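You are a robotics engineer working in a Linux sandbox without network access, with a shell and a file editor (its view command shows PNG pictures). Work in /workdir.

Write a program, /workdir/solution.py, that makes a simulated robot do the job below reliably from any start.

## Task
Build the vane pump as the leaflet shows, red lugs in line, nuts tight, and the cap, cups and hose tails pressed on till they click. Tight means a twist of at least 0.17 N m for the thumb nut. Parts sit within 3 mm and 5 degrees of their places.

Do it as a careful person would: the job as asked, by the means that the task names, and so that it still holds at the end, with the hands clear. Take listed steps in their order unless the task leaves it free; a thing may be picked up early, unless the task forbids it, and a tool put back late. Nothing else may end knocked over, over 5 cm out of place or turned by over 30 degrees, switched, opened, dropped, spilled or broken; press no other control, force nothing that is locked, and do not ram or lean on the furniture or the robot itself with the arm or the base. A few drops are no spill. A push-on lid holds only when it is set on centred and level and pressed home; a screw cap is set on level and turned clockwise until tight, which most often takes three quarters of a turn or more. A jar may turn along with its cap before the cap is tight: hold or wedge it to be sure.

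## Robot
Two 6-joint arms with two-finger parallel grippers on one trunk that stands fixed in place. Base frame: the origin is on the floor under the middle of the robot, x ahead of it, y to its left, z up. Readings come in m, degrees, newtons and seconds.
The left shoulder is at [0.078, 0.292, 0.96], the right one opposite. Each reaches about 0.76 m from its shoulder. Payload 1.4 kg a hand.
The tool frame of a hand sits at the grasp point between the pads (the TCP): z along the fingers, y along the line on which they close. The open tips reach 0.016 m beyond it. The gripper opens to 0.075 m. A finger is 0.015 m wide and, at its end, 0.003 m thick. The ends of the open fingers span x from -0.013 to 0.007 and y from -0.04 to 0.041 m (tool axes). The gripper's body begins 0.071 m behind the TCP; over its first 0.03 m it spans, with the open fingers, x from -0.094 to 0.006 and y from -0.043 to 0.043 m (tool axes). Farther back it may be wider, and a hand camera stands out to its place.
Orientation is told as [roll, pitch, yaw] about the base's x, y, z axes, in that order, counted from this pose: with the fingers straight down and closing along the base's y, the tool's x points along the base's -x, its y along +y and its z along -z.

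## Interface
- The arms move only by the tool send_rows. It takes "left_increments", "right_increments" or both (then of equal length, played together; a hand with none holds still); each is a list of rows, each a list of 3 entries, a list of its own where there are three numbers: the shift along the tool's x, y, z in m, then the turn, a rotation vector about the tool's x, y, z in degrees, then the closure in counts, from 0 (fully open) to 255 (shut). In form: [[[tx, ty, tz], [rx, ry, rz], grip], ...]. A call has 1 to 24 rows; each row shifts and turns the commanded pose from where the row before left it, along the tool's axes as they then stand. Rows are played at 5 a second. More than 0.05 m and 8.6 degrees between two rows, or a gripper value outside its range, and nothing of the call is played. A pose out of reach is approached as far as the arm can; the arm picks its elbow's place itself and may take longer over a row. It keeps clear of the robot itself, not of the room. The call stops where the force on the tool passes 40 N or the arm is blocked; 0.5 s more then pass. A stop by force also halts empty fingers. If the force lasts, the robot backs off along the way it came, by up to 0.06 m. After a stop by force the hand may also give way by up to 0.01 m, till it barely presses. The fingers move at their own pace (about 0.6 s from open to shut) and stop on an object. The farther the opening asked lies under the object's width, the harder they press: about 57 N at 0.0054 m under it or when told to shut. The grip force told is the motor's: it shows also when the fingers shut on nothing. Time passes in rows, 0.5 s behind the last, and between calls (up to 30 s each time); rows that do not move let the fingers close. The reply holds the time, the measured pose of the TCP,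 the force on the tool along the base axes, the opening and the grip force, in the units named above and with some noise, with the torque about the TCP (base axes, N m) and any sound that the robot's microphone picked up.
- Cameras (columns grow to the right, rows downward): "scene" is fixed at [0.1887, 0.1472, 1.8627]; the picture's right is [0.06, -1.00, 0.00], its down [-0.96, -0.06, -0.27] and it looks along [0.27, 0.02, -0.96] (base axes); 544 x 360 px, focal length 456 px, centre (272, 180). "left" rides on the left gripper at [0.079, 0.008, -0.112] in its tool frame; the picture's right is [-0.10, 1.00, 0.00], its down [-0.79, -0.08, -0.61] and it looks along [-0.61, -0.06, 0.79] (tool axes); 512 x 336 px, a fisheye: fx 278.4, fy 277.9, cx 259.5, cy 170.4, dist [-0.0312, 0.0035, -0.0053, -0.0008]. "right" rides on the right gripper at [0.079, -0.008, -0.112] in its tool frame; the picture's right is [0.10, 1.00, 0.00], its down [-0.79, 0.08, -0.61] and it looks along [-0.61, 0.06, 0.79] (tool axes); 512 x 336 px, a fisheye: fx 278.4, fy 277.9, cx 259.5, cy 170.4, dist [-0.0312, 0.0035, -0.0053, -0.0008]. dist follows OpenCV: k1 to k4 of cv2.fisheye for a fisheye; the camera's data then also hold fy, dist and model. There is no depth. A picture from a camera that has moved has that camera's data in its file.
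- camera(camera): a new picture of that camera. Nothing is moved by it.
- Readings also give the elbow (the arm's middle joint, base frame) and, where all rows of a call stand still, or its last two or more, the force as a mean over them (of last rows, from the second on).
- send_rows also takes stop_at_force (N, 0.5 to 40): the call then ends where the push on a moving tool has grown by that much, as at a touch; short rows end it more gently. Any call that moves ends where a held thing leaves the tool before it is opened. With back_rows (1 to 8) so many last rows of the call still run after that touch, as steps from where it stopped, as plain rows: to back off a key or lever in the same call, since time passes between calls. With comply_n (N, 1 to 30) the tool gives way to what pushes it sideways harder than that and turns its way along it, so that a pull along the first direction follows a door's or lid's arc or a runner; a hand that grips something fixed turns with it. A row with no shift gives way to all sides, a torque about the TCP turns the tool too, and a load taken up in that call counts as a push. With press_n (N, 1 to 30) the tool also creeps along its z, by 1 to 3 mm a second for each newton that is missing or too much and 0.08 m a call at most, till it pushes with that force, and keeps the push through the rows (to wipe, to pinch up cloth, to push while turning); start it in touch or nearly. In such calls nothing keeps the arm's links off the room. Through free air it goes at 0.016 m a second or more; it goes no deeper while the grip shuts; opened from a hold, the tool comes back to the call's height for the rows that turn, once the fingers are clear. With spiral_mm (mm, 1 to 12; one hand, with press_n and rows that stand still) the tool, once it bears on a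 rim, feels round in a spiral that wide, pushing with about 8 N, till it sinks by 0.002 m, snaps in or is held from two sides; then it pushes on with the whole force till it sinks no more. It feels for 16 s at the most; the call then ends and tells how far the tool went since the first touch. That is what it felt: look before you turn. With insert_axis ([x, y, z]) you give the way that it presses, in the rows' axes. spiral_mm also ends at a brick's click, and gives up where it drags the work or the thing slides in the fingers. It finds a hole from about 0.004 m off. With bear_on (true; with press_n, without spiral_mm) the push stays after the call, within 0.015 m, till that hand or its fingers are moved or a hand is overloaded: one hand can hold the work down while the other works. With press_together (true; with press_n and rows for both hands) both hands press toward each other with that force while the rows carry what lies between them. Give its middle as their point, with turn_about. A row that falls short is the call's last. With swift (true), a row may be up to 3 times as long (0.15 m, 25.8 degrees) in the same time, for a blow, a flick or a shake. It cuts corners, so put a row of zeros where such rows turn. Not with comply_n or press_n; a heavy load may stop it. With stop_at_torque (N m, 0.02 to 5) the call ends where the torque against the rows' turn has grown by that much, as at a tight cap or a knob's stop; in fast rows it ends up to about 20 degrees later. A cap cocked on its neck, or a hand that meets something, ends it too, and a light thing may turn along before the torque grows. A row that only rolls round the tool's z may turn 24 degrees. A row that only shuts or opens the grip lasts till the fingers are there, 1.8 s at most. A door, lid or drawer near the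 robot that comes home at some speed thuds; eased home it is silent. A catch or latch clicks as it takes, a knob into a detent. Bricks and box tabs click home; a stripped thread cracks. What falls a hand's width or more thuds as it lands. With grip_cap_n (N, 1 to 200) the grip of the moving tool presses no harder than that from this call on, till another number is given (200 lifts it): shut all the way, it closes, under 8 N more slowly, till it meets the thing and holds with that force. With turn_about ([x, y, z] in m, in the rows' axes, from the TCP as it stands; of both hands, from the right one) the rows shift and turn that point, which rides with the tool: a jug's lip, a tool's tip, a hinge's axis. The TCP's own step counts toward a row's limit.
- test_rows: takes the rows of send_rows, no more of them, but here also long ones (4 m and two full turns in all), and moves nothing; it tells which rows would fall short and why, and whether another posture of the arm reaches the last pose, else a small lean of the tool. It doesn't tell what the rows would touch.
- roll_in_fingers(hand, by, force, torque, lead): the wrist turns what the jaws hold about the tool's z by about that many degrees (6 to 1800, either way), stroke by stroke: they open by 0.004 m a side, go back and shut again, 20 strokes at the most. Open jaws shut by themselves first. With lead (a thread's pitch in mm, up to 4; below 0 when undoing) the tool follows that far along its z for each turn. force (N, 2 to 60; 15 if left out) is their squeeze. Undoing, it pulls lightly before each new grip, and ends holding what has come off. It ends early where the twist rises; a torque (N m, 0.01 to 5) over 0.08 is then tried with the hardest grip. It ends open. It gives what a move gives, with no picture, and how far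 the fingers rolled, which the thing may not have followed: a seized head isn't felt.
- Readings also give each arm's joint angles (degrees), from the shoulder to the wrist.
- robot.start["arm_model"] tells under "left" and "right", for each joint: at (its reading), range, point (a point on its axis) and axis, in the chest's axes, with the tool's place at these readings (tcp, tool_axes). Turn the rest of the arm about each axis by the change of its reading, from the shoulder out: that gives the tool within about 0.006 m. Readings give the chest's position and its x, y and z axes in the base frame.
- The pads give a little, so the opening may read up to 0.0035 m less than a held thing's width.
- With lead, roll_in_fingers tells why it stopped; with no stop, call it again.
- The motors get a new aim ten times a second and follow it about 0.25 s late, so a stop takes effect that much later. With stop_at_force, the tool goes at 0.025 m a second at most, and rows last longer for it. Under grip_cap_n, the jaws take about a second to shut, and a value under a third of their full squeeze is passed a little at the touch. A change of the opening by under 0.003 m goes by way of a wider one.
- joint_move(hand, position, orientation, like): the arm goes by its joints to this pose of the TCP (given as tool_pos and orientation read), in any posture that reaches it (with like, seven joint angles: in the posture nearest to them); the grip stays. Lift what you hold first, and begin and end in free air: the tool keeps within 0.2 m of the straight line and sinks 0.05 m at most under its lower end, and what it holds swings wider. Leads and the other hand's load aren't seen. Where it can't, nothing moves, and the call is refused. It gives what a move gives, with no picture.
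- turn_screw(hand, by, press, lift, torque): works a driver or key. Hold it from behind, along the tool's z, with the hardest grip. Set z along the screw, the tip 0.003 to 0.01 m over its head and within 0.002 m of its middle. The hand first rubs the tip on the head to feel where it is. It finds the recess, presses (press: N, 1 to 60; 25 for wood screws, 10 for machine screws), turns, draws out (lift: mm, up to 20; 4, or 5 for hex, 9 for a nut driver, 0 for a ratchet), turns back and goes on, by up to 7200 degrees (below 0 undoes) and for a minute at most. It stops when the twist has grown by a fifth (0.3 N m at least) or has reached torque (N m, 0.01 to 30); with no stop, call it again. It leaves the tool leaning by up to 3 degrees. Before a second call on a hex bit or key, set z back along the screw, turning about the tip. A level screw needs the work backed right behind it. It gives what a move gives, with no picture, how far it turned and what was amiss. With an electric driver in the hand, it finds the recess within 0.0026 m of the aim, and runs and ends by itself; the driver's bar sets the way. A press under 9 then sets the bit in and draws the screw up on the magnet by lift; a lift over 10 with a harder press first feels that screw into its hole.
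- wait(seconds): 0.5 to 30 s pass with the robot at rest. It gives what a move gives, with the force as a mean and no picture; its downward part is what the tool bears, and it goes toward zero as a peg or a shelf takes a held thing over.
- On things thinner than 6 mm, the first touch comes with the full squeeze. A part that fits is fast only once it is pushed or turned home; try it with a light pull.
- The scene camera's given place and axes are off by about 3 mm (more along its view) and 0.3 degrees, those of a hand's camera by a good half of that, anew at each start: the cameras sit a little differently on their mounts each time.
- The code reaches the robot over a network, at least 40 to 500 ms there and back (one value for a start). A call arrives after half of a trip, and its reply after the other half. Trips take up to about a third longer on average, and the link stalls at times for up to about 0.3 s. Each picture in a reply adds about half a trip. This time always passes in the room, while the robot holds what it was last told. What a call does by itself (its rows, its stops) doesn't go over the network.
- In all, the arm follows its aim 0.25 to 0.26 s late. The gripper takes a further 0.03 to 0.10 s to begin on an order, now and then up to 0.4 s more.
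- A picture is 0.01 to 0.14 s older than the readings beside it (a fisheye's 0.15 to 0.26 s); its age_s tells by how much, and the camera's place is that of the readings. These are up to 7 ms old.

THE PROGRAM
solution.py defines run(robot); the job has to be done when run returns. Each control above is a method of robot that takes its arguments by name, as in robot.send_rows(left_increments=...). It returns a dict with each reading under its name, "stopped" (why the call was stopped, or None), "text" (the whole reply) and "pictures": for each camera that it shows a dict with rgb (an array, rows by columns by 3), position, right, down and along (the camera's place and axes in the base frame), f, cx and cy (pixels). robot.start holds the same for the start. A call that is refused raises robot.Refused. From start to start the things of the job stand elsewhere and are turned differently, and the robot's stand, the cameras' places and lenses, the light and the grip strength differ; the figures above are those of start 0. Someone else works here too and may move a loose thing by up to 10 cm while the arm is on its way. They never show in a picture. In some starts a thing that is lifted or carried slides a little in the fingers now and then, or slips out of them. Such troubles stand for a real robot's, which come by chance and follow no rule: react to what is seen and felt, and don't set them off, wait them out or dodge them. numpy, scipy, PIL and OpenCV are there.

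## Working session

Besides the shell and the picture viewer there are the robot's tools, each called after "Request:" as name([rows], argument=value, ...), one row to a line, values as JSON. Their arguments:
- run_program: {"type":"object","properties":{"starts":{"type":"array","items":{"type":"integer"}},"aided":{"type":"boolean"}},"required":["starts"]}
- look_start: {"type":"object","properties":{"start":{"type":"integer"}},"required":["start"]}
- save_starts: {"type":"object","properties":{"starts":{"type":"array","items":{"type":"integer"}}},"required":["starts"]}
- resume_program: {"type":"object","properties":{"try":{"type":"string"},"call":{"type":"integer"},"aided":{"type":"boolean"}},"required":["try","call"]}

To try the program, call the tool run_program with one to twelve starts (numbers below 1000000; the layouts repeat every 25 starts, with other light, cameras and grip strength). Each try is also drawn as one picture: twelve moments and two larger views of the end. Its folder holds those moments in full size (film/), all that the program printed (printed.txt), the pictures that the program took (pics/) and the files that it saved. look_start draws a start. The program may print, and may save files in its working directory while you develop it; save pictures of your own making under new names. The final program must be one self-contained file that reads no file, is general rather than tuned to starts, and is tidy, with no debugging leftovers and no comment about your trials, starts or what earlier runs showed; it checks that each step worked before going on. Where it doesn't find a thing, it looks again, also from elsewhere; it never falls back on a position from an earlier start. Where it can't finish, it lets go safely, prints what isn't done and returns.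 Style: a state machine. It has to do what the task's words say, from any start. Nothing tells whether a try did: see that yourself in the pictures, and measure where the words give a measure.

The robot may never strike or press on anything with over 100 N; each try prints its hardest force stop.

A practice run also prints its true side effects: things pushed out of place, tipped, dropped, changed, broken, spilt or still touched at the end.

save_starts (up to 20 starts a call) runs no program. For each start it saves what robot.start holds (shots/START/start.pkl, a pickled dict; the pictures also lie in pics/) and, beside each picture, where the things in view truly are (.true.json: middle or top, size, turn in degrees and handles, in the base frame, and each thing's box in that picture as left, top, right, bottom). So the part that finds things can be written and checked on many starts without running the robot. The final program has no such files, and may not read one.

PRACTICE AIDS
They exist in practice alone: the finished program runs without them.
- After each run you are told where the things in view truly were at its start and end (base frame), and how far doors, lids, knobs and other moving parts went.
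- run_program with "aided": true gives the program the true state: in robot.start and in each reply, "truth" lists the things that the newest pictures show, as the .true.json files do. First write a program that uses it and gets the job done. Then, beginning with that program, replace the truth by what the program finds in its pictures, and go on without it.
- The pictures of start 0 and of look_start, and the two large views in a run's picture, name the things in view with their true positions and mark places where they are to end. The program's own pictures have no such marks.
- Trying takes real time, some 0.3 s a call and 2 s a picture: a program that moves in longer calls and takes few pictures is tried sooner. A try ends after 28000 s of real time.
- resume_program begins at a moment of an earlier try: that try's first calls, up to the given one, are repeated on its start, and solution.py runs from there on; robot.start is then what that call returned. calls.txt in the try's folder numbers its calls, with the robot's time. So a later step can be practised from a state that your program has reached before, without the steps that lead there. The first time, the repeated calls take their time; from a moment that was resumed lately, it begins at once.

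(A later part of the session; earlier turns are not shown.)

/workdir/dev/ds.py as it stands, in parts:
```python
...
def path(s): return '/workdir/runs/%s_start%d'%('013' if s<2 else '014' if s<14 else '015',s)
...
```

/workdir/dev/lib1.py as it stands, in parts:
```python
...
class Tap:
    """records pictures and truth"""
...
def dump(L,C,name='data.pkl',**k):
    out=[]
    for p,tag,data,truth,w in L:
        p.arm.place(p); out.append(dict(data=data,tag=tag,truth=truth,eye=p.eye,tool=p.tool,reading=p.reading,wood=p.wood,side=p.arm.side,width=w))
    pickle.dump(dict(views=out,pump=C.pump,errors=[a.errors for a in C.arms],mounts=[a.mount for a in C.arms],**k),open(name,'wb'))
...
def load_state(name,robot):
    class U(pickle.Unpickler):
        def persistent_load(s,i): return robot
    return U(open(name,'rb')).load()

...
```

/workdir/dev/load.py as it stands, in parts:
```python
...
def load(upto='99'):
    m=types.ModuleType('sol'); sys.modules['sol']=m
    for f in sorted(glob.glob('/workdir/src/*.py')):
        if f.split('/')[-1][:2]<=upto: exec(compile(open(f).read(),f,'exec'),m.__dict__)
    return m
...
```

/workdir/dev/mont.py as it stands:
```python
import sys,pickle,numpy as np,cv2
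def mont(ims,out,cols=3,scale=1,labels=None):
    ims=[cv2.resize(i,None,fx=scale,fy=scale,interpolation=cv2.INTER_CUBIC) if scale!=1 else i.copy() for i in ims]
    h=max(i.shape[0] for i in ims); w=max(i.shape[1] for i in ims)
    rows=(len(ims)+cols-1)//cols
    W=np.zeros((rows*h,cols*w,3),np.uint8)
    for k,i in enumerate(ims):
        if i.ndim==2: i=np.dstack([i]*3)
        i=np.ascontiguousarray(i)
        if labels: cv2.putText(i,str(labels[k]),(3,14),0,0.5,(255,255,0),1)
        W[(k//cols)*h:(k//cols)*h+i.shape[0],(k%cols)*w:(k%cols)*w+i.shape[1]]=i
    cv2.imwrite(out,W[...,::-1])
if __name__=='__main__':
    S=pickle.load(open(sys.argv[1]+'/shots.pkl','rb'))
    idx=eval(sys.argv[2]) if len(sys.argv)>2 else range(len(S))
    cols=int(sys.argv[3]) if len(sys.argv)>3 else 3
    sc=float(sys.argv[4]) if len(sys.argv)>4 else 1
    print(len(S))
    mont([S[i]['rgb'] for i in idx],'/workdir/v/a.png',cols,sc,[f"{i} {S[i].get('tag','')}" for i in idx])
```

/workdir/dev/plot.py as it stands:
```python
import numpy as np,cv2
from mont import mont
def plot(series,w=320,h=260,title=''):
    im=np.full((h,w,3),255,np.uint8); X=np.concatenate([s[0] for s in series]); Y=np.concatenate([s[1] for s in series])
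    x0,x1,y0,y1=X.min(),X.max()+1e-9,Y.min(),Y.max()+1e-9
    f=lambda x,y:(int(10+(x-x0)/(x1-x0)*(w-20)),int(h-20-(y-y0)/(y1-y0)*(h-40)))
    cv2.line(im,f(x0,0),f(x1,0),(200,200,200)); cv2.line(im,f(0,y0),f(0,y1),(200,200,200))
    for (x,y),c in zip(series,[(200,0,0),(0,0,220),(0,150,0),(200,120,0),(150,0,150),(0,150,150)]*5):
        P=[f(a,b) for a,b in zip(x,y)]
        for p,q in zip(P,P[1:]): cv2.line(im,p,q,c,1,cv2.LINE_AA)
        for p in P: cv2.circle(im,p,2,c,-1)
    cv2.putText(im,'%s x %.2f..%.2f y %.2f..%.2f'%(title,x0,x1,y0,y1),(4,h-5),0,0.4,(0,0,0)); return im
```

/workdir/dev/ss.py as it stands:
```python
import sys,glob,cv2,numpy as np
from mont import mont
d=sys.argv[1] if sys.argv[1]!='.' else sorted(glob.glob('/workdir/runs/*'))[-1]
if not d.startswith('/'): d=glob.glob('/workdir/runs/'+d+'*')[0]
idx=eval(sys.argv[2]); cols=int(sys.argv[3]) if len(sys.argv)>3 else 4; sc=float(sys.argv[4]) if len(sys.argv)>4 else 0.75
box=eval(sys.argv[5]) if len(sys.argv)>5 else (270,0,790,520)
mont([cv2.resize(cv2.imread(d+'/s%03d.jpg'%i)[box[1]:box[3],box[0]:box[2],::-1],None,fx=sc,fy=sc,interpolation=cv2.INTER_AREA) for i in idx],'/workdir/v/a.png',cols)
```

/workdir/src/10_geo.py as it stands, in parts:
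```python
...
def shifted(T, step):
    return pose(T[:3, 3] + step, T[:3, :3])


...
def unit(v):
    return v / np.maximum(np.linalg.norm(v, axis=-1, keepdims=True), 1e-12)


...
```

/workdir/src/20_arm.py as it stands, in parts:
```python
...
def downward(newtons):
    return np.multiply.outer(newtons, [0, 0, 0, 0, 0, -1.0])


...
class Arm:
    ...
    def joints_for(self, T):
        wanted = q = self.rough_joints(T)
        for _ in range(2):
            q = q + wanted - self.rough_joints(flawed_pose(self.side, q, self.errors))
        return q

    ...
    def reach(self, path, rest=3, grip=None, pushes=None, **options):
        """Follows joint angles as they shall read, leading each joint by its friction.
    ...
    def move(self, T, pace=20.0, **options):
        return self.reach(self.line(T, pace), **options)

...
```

```bash
cd /workdir; cat $(ls -d runs/* | tail -1)/log.txt | tr -s ' ' | grep -v 'look hover\|held over' | sed 's/\[ /[/g' | awk '/^ (rub|in) /{printf "%s", substr($0,1,index($0,"]")); next}{print}'; cd dev; python ss.py . '[4,14,19,21,23,24,28,33,38,39,43,44]' 4 0.6 '(170,0,890,480)'
```

```text
## dowel pin 1.3 right [16. 67. 51. 35. 91. 2.] lift 0.0 call 43 t 76.8
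 look at 0.49 61 [0. 0.56 1.2 -0.84] sd [1.38 0.5 0.87]
 miss [-0.22 -1.12 3.56]
 eased [0.49 -0.41 0.19]
 closed 6.6 34.2 [0.49 -0.31 0.51]
 lifted [-0.42 0.6 -3.51] [-0.46 -0.5 -1.45] [0. 0.02 -0.46 0.49 -0.01 0. ]
 held lifted 0.84 24 [-0.54 -1.75 0.28 -0.9 0.52 -0.58]
 pump 0.81 401 [-0.01 0.28 0.23 -2.25 0.58 -1.54]
 above [-0.42 -0.61 7.01] [-0.31 -0.05 0.06]
 touch [-0.6 0.71 -9.3 ] [-0.84 -0.91 1.05]
 in [-0.69 1. 0.08] eased [0.48 0.25 1.38] [0.47 -0.31 -0.23]
 TRUTH [-0.48 0.22 0. ] foot 40 tilt 0 yaw -24.0
saved w0 at 61
## dowel pin 1.9 right [23. 63. 64. 16. 95. 8.] lift 0.0 call 61 t 104.4
 look at 0.52 61 [0. 0.57 1.77 -0.96] sd [1.44 0.53 0.64]
 miss [0.66 -1.18 3.67]
 eased [0.11 -0.7 0.18]
 closed 6.6 44.3 [0.31 -1.01 0.5 ]
 lifted [-1.39 0.11 -6. ] [-1.15 -0.47 -1.48] [0. -0.18 -0.33 0.4 -0. 0. ]
 held lifted 0.69 28 [-0.21 0.51 0.2 0.48 0.31 0.19]
 pump 0.85 453 [0.23 0.31 0.41 -1.5 2.16 0.02]
 above [1.06 -3.32 13.01] [0.17 -0.9 0.01]
 touch [-2.11 1.66 -1.82] [-0.49 -0.92 4.06]
 rub [-2.16 0.08 9.13] rub [-2.29 -0.6 9. ] rub [-2.09 -1.16 9.06] rub [-2.03 -0.63 9.01] rub [-1.19 -0.65 9.12] rub [-1.58 -1.39 9.14] rub [-1.35 -0.67 9.25] rub [-2.14 -2.05 8.99] rub [-2.64 -1.17 8.73] rub [-1.8 -0.96 9.27] rub [-2.93 -1.35 9.12] rub [-1.98 -1.44 9.1 ] rub [-0.78 -1.91 9.25] rub [-0.81 -1.87 9.18] eased [0.67 -1.61 10.16] [0.06 0.03 0.01]
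 TRUTH [0.57 5.1 12. ] foot 52 tilt 0 yaw -82.0
saved w1 at 92
## slotted rotor 1.3 left [53. 30. 122. -1. 90. 2.] lift 0.0 call 92 t 60.8
 look at 0.80 234 [-0.05 1.54 0.86 0.12] sd [0.26 0.34 0.21]
 miss [-1. -0.17 0.15]
 eased [-0.49 0.59 -0.1 ]
 closed 57.6 50.1 [0.29 -0.3 0.2 ]
 lifted [0.4 -0.7 -2.21] [-0.59 -0.03 -6.87] [0. -0.21 -0.02 0.27 0.02 0. ]
 held lifted 0.81 184 [0.29 -0.53 -0.05 -0.08 -0.05 0.41]
 pump 0.73 350 [-0.32 0.09 -0.37 0.07 -0.71 0.87]
 above [0.17 0.45 10.24] [0.01 -0.04 0.04]
 touch [-1.95 -1.04 -3.27] [1.37 -0.38 -2.56]
 rub [-2.89 0.47 35.72] in [-2.06 -0.58 19.84] in [-2.13 0.08 3.28] in [-2.32 1.15 -0.92] eased [-1.18 1.51 0.39] [-0.05 0.01 -0.01]
 TRUTH [-0.21 0.14 0.8 ] foot 52 tilt 0 yaw -90.0
saved w2 at 114
## cylinder ring 3.2 left [9. 58. 65. 51. 97. 49.] lift 16.6 call 114 t 217.5
 look at 0.87 271 [-0.01 -0.01 0.39 0.4 ] sd [0.13 0.17 0.21]
 miss [0.18 -1.64 2.6 ]
 eased [-0. -0.5 0.1]
 closed 17.4 50.0 [-1.18 -0.1 0.38]
 lifted [-1.05 -0.69 -4.14] [0.99 0.01 -5.08] [0. -0.31 0.09 -0.04 -0.01 0. ]
 held lifted 0.93 243 [0.12 -0.24 1.46 0.66 -0.75 -0.03]
 pump 0.77 375 [-0.18 0.02 -0.21 0.35 -0.66 0.8 ]
 above [0.87 0.63 8.01] [-0.16 -0.07 -0.21]
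 touch [0.95 0.31 0.13] [-1.3 0.92 0.42]
 rub [0.37 0.23 47.25] rub [1.86 0.54 47.27] rub [2.75 -0.6 47.34] rub [1.6 0.32 47.4 ] rub [4.63 -1.54 47.58] rub [3.66 -1.04 47.47] rub [3.59 0.21 46.9 ] rub [2.59 -1.16 47.29] rub [2.26 -0.34 47.31] rub [3.01 -1.11 47.09] rub [3.42 -0.92 47.49] rub [2.91 -0.49 46.93] rub [4.75 -1.66 47.64] rub [3.29 -0.73 47.38] eased [4.88 -0.6 47.76] [0.31 0.01 0.74]
 TRUTH [-5.71 -4.86 48.8 ] foot 100 tilt 0 yaw -90.0
saved w3 at 146
## carbon vane 3.4 left [-7. 8. 149. 5. 87. -8.] lift 12.3 call 146 t 295.2
 look at 0.70 60 [-0.57 -0.93 -0.9 1.23] sd [1.31 0.22 1.1 ]
 miss [0.54 -0.95 -1.98]
 eased [-0.4 -0.7 0.19]
 closed 4.3 30.2 [-0.4 -0.91 0.18]
 lifted [0.74 -0.33 1.64] [-0.11 0.11 -1.78] [0. 0.3 -0.1 0.09 -0.01 0. ]
 held lifted 0.92 30 [0.06 -0.79 -0.15 -0.81 -0.06 -0.56]
 pump 0.48 387 [-0.15 0.14 -0.3 -2.14 -2.38 -1.04]
 above [19.74 5.52 20.68] [0.58 -4.28 1.05]
 touch [22.19 5.76 5.12] [5.07 0.77 6.35]
 rub [20.53 6.21 35.19] rub [20.98 6.15 35.27] rub [20.79 5.84 35.23] rub [20.17 6.18 35.15] rub [20.44 5.96 35.12] rub [20.31 5.9 35.02] rub [20.07 6.18 34.94] rub [19.56 5.88 35. ] rub [19.32 5.96 34.64] rub [19.61 6.17 34.56] rub [19.46 5.85 34.53] rub [19.32 5.98 34.46] rub [19.31 5.84 34.43] rub [18.43 6.33 34.42] eased [22.01 9.48 33.77] [1.33 -3.48 1.92]
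 TRUTH [127.99 11.16 -57.7 ] foot 0 tilt 90 yaw -174.0
saved w4 at 178
## carbon vane 3.8 left [-15. 8. 148. 6. 84. -16.] lift 12.3 call 178 t 374.3
 look at 0.79 34 [0.17 -0.57 -0.33 1. ] sd [1.42 0.26 1.15]
 miss [-5.68 -4.88 -0.66]
 eased [-0.2 -1.77 -0.31]
 closed 4.2 29.8 [-1.07 -1.67 -0.71]
 lifted [-2.43 -1.11 -1.39] [-0.42 -0.38 -1.71] [0. 0.04 -0.23 0.04 0.18 0. ]
 held lifted 0.93 17 [0.38 -0.87 -0.6 -0.55 -0.32 -0.44]
 pump 0.72 230 [-0.23 0.15 -0.44 -1.36 -2.16 -0.31]
 above [-15.96 10.54 7.75] [1.73 -1.79 1.51]
 touch [-16.08 9.46 1.63] [2.84 3.83 8.95]
 rub [-16.28 9.52 31.62] rub [-16.32 9.62 31.67] rub [-16.22 9.8 31.72] rub [-16.21 9.66 31.65] rub [-16.12 10. 31.68] rub [-16.07 9.8 31.68] rub [-16.13 9.98 31.57] rub [-15.93 10. 31.67] rub [-15.97 9.68 31.64] rub [-15.94 10.31 31.34] rub [-15.99 10.05 31.12] rub [-15.88 10.06 31.26] rub [-15.89 10.34 31.45] rub [-15.82 9.97 31.36] eased [-16.65 11.1 32.19] [2.42 -1.86 2.84]
 TRUTH [40.78 55.34 -37.7 ] foot 18 tilt 71 yaw 89.0
saved w5 at 210
## carbon vane 2.6 left [-22. 10. 146. 7. 82. -23.] lift 17.1 call 210 t 450.0
 look at 0.07 58 [-0.26 0.53 0.24 0.06] sd [1.65 0.4 1.44]
 miss [0.21 -0.28 14.33]
 eased [0.19 -1.38 0.09]
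 closed 0.8 0.0 [0.78 -2.96 -0.11]
 lifted [0.9 -1.3 0.44] [-0.18 0.36 -1.32] [0. 0.05 -0.01 0.04 0.1 0. ]
 held lifted 0.01 44 [-0.12 -1.2 0.24 -0.37 0.07 -0.13]
 pump 0.69 681 [0.08 -0.07 -0.09 -0.32 -0.25 -0.51]
 above [-2.68 -2.7 6.56] [-0.47 0.58 -0.49]
 touch [-5.12 0.17 -8.47] [-0.01 -0.34 1.85]
 in [-4.88 -4.87 5.84] eased [-6.17 -8.12 5.7 ] [-1.45 0.76 -0.3 ]
 TRUTH [60.59 75.12 -37.7 ] foot 18 tilt 70 yaw 89.0
saved w6 at 229
## carbon vane 3.7 left [-25. 20. 131. 22. 86. -27.] lift 13.6 call 229 t 477.7
 look at 0.18 58 [0.49 -0.1 -0.51 -0.07] sd [1.27 0.43 1.49]
 miss [0.44 1.79 13. ]
 eased [0.08 0.6 0.99]
 closed 0.0 0.5 [0.77 -0.69 0.69]
 lifted [0.04 -0.52 -5.44] [0.02 -0.17 -1.84] [0. -0.37 -0.29 0.63 0.03 0. ]
 held lifted 0.53 53 [1.11 -0.73 -2.87 -0.59 -0.62 -0.42]
 pump 0.35 240 [-0.3 0.1 -0.14 -0.32 0.6 0.14]
 above [2.02 -0.38 4.99] [-0.45 0.19 -0.14]
 touch [-0.77 -3.56 -12.77] [1.4 -0.6 1.08]
 in [-3.21 -7.45 0.32] eased [-2.92 -7.34 0.61] [0.82 1.48 0.09]
 TRUTH [41.81 94.94 -37.7 ] foot 18 tilt 67 yaw 91.0
saved w7 at 247
## end plate 1.0 left [-18. 49. 85. 45. 100. 77.] lift 0.0 call 247 t 505.9
 look at 0.75 289 [-0.13 0.47 -1.81 0.3 ] sd [0.11 0.16 0.24]
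 miss [2.02 2.59 0.35]
 eased [-0.01 0.5 0.79]
 closed 37.3 49.8 [-0.4 0.5 0.78]
 lifted [-1.1 -0.51 -2.42] [0.03 -0.17 -3.63] [0. -0.03 -0.25 0.22 -0.01 0. ]
 held lifted 0.76 262 [0.3 -0.06 -0.2 -0.52 -0.11 -0.29]
 pump 0.52 284 [-1.01 0.33 -0.53 -2.81 -3.75 1.14]
 above [-58.8 14.28 22.46] [7.69 -5.47 3.65]
 touch [-60.69 15.99 13.7 ] [5.42 10.38 6.16]
 rub [-60.71 16.11 37.84] rub [-60.78 15.57 37.31] rub [-60.32 16.5 37.52] rub [-60.43 15.38 37.43] rub [-59.72 17.32 37.45] rub [-59.62 15.99 37.77] rub [-15.15 6.83 39.35] rub [-10.34 3.94 40.37] rub [-10.14 3.86 40.41] rub [-9.18 3.1 40.75] rub [-9.16 2.89 40.64] rub [-9.05 2.83 40.57] rub [-8.75 2.36 40.58] rub [-8.94 2.38 40.39] eased [-10.05 3.08 41.02] [1.18 -0.65 2. ]
 TRUTH [-6.71 -8.86 31.95] foot 83 tilt 28 yaw -89.0
saved w8 at 280
real 410.45757842063904
```

View /workdir/v/a.png

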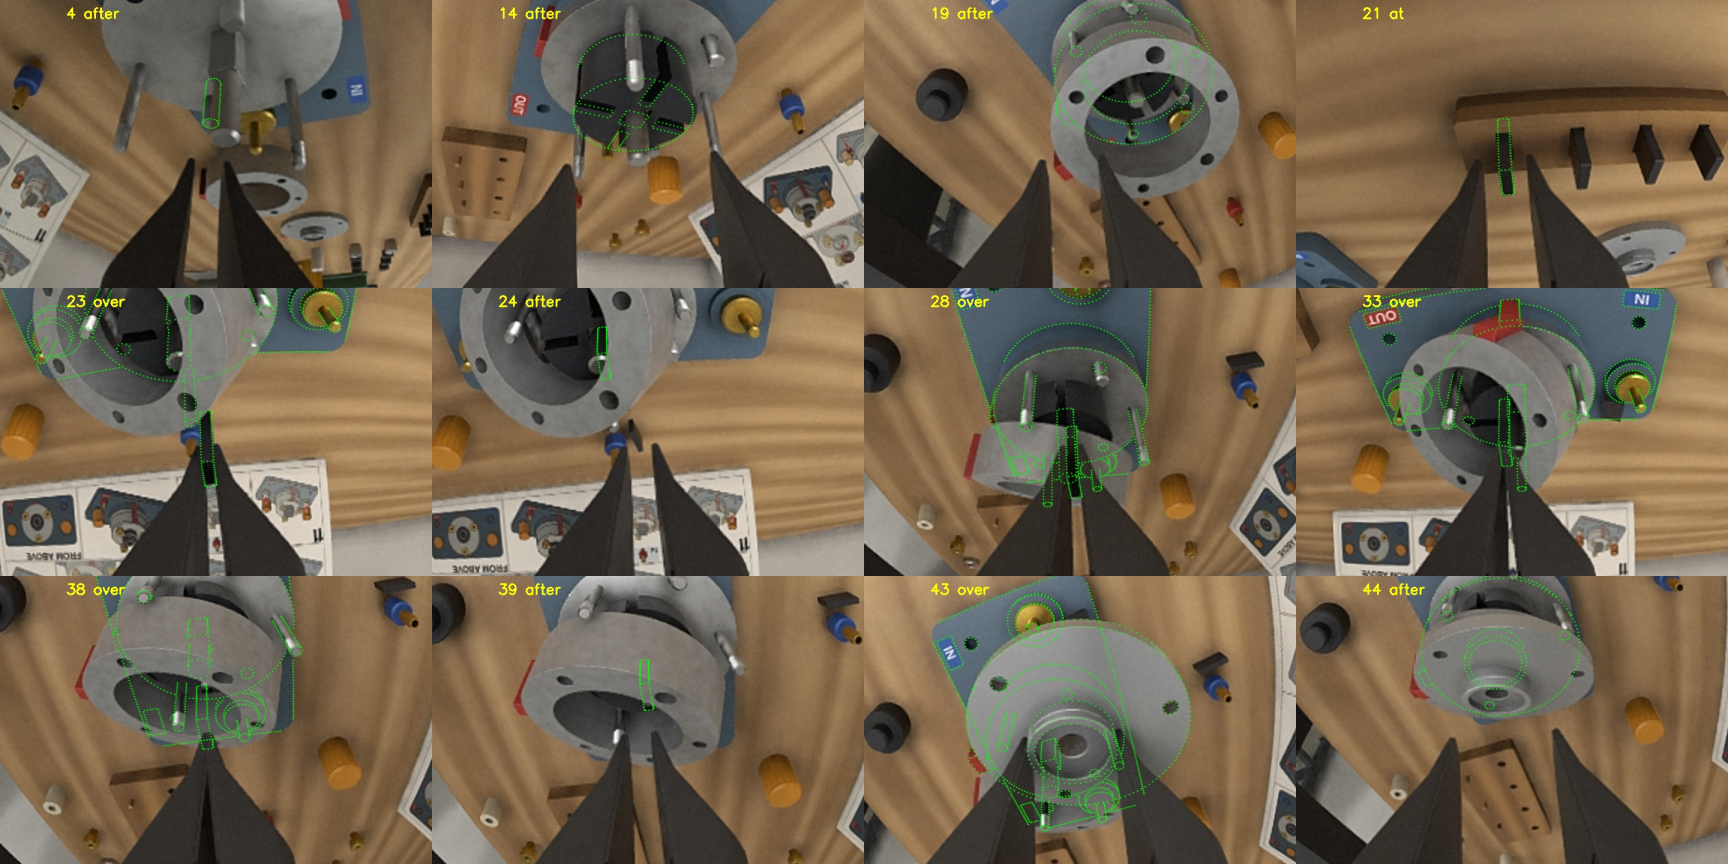

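```bash
cd /workdir; cat > solution.py <<'E'
import sys,os; sys.path.insert(0,'/workdir/dev')
from e1 import *
@logged
def run(robot):
    r=Tap(robot); w,a,kind,seat,H,P,S,E=load_state('/workdir/runs/025_start21/state.pkl',r); a.weight=0; a.load_point=np.zeros(3); out=[]
    ahead=unit(np.cross(E[:3,1],UP)); R=np.stack([ahead,np.cross(UP,ahead),UP],1); E=shifted(E,R@[-4,-9,0]*MM)
    def rel(): return (a.pose-E)[:3,3]@R/MM
    def pt(x,y,z): return a.joints_for(shifted(E,R@[x,y,z]*MM))
    a.move(shifted(E,UP*0.008),7); a.reach([pt(0,0,z) for z in (5,3,2,2)],pushes=downward([0,0,1,3])); z=rel()[2]; print(rel(),a.force)
    for N in (3,6):
        for axis,top in ((0,8),(1,5)):
            L=[]; out.append(L); sgn=1; u=0; turns=0
            while turns<3 and len(L)<45:
                u+=sgn*(3 if axis==0 else 2); d=np.eye(2)[axis]*u; a.reach([pt(*d,z)],0,pushes=downward(N)); L.append(np.r_[u,rel(),a.force@R])
                if sgn*rel()[axis]>3 or abs(u)>40: sgn=-sgn; turns+=1
            a.move(shifted(E,UP*0.008),7,rest=1); a.reach([pt(0,0,z) for z in (5,3,2,2)],1,pushes=downward([0,0,1,3]))
    pickle.dump([np.array(L) for L in out],open('st.pkl','wb')); a.move(shifted(a.pose,UP*0.02))
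E
```

```text
(no output)
```

Request:
resume_program(try="025_start21", call=53)

```text
start 21: the program ran to its end; ended at 194 s after 106 calls; force stops 0; side effects: vp dowel0 is still touched; picture: runs/028_start21/film.png
truly, at the start (base frame, m): slotted rotor middle [0.302, -0.022, 0.755], turned -81.0 degrees; cylinder ring middle [0.504, 0.246, 0.755], turned 70.0 degrees; end plate middle [0.471, 0.421, 0.75], turned 111.0 degrees; carbon vane middle [0.306, 0.421, 0.763], turned -2.0 degrees; carbon vane middle [0.305, 0.389, 0.763], turned -2.0 degrees; carbon vane middle [0.303, 0.357, 0.763], turned -2.0 degrees; carbon vane middle [0.302, 0.325, 0.763], turned -2.0 degrees; ball bearing middle [0.25, -0.294, 0.744], turned 21.0 degrees; felt filter middle [0.251, -0.128, 0.753], turned 59.0 degrees; felt filter middle [0.309, -0.38, 0.753], turned -70.0 degrees; thumb nut middle [0.262, -0.209, 0.752], turned 109.0 degrees; thumb nut middle [0.596, -0.365, 0.752], turned 136.0 degrees; thumb nut middle [0.611, -0.287, 0.752], turned -83.0 degrees; blue hose tail middle [0.594, 0.037, 0.761], turned 133.0 degrees; red hose tail middle [0.481, -0.206, 0.761], turned 29.0 degrees; bearing cap middle [0.298, 0.094, 0.757], turned -43.0 degrees
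truly, at the end (base frame, m): slotted rotor middle [0.302, -0.022, 0.755], turned -81.0 degrees; cylinder ring middle [0.504, 0.246, 0.755], turned 70.0 degrees; end plate middle [0.471, 0.421, 0.75], turned 111.0 degrees; carbon vane middle [0.306, 0.421, 0.763], turned -2.0 degrees; carbon vane middle [0.305, 0.389, 0.763], turned -2.0 degrees; carbon vane middle [0.303, 0.357, 0.763], turned -2.0 degrees; carbon vane middle [0.302, 0.325, 0.763], turned -2.0 degrees; dowel pin middle [0.475, 0.071, 0.816], turned -21.0 degrees; dowel pin middle [0.615, -0.071, 0.754], turned -143.0 degrees; felt filter middle [0.251, -0.128, 0.753], turned 59.0 degrees; felt filter middle [0.309, -0.38, 0.753], turned -70.0 degrees; thumb nut middle [0.262, -0.209, 0.752], turned 109.0 degrees; thumb nut middle [0.596, -0.365, 0.752], turned 136.0 degrees; thumb nut middle [0.611, -0.287, 0.752], turned -83.0 degrees; blue hose tail middle [0.594, 0.037, 0.761], turned 133.0 degrees; red hose tail middle [0.481, -0.206, 0.761], turned 29.0 degrees
```

```bash
cd /workdir/dev; cat $(ls -d ../runs/* | tail -1)/log.txt; python - <<'E'
from plot import *; import pickle,glob
O=pickle.load(open(sorted(glob.glob('/workdir/runs/*'))[-1]+'/st.pkl','rb'))
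mont([plot([(L[:,0],L[:,j]) for j in js],400,280) for js in ((1,2,3),(4,5,6)) for L in O],'/workdir/v/a.png',4)
E
```

```text
[0.01 0.46 2.35] [1.39 0.91 5.94]
real 70.04171109199524
```

View /workdir/v/a.png

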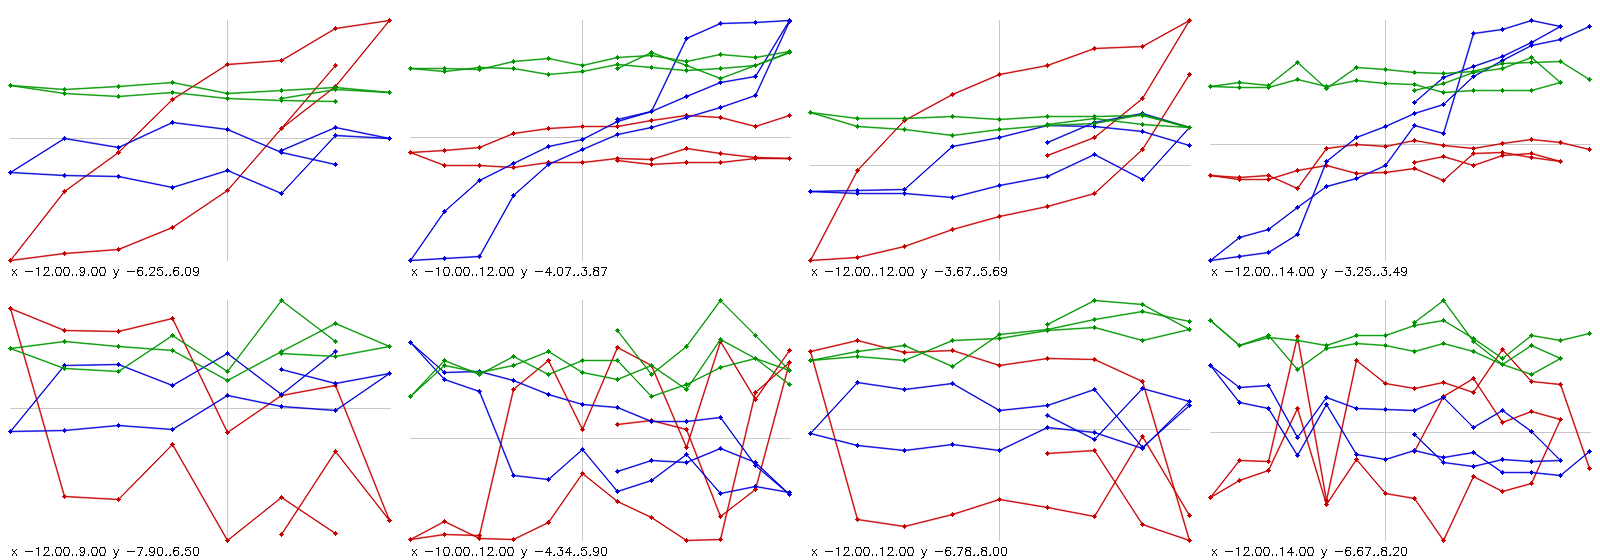

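```bash
cd /workdir; wc -l src/*.py dev/*.py
```

```text
    15 src/00_head.py
   389 src/10_geo.py
   301 src/20_arm.py
   120 src/30_parts.py
    96 src/40_cal.py
    63 src/45_find.py
    81 src/50_plan.py
    65 dev/ba.py
    29 dev/ba0.py
    33 dev/ba_base.py
    48 dev/ba_base2.py
    27 dev/ba_base3.py
    27 dev/ba_base4.py
    15 dev/ba_hold.py
    51 dev/ba_parts.py
    16 dev/ba_rack.py
    26 dev/ba_ring.py
    24 dev/basepos.py
    22 dev/cal2.py
    23 dev/cal3.py
    33 dev/cal4.py
    46 dev/cal5.py
    52 dev/cal6.py
    37 dev/calan.py
    18 dev/col0.py
     7 dev/crops.py
    17 dev/ds.py
   121 dev/e1.py
    70 dev/fing.py
     8 dev/fr.py
     7 dev/fr2.py
    13 dev/fr3.py
    44 dev/kin0.py
    22 dev/lag1.py
    24 dev/lag2.py
    52 dev/lib0.py
    88 dev/lib1.py
     7 dev/load.py
     5 dev/m2.py
    19 dev/mont.py
    20 dev/p1.py
    12 dev/plot.py
     7 dev/ss.py
    24 dev/stiff.py
     9 dev/t1.py
    19 dev/t2.py
    21 dev/t3.py
    11 dev/t4.py
    12 dev/t5.py
    16 dev/t6.py
    20 dev/t7.py
    11 dev/t8.py
     8 dev/zoom.py
  2351 total
```

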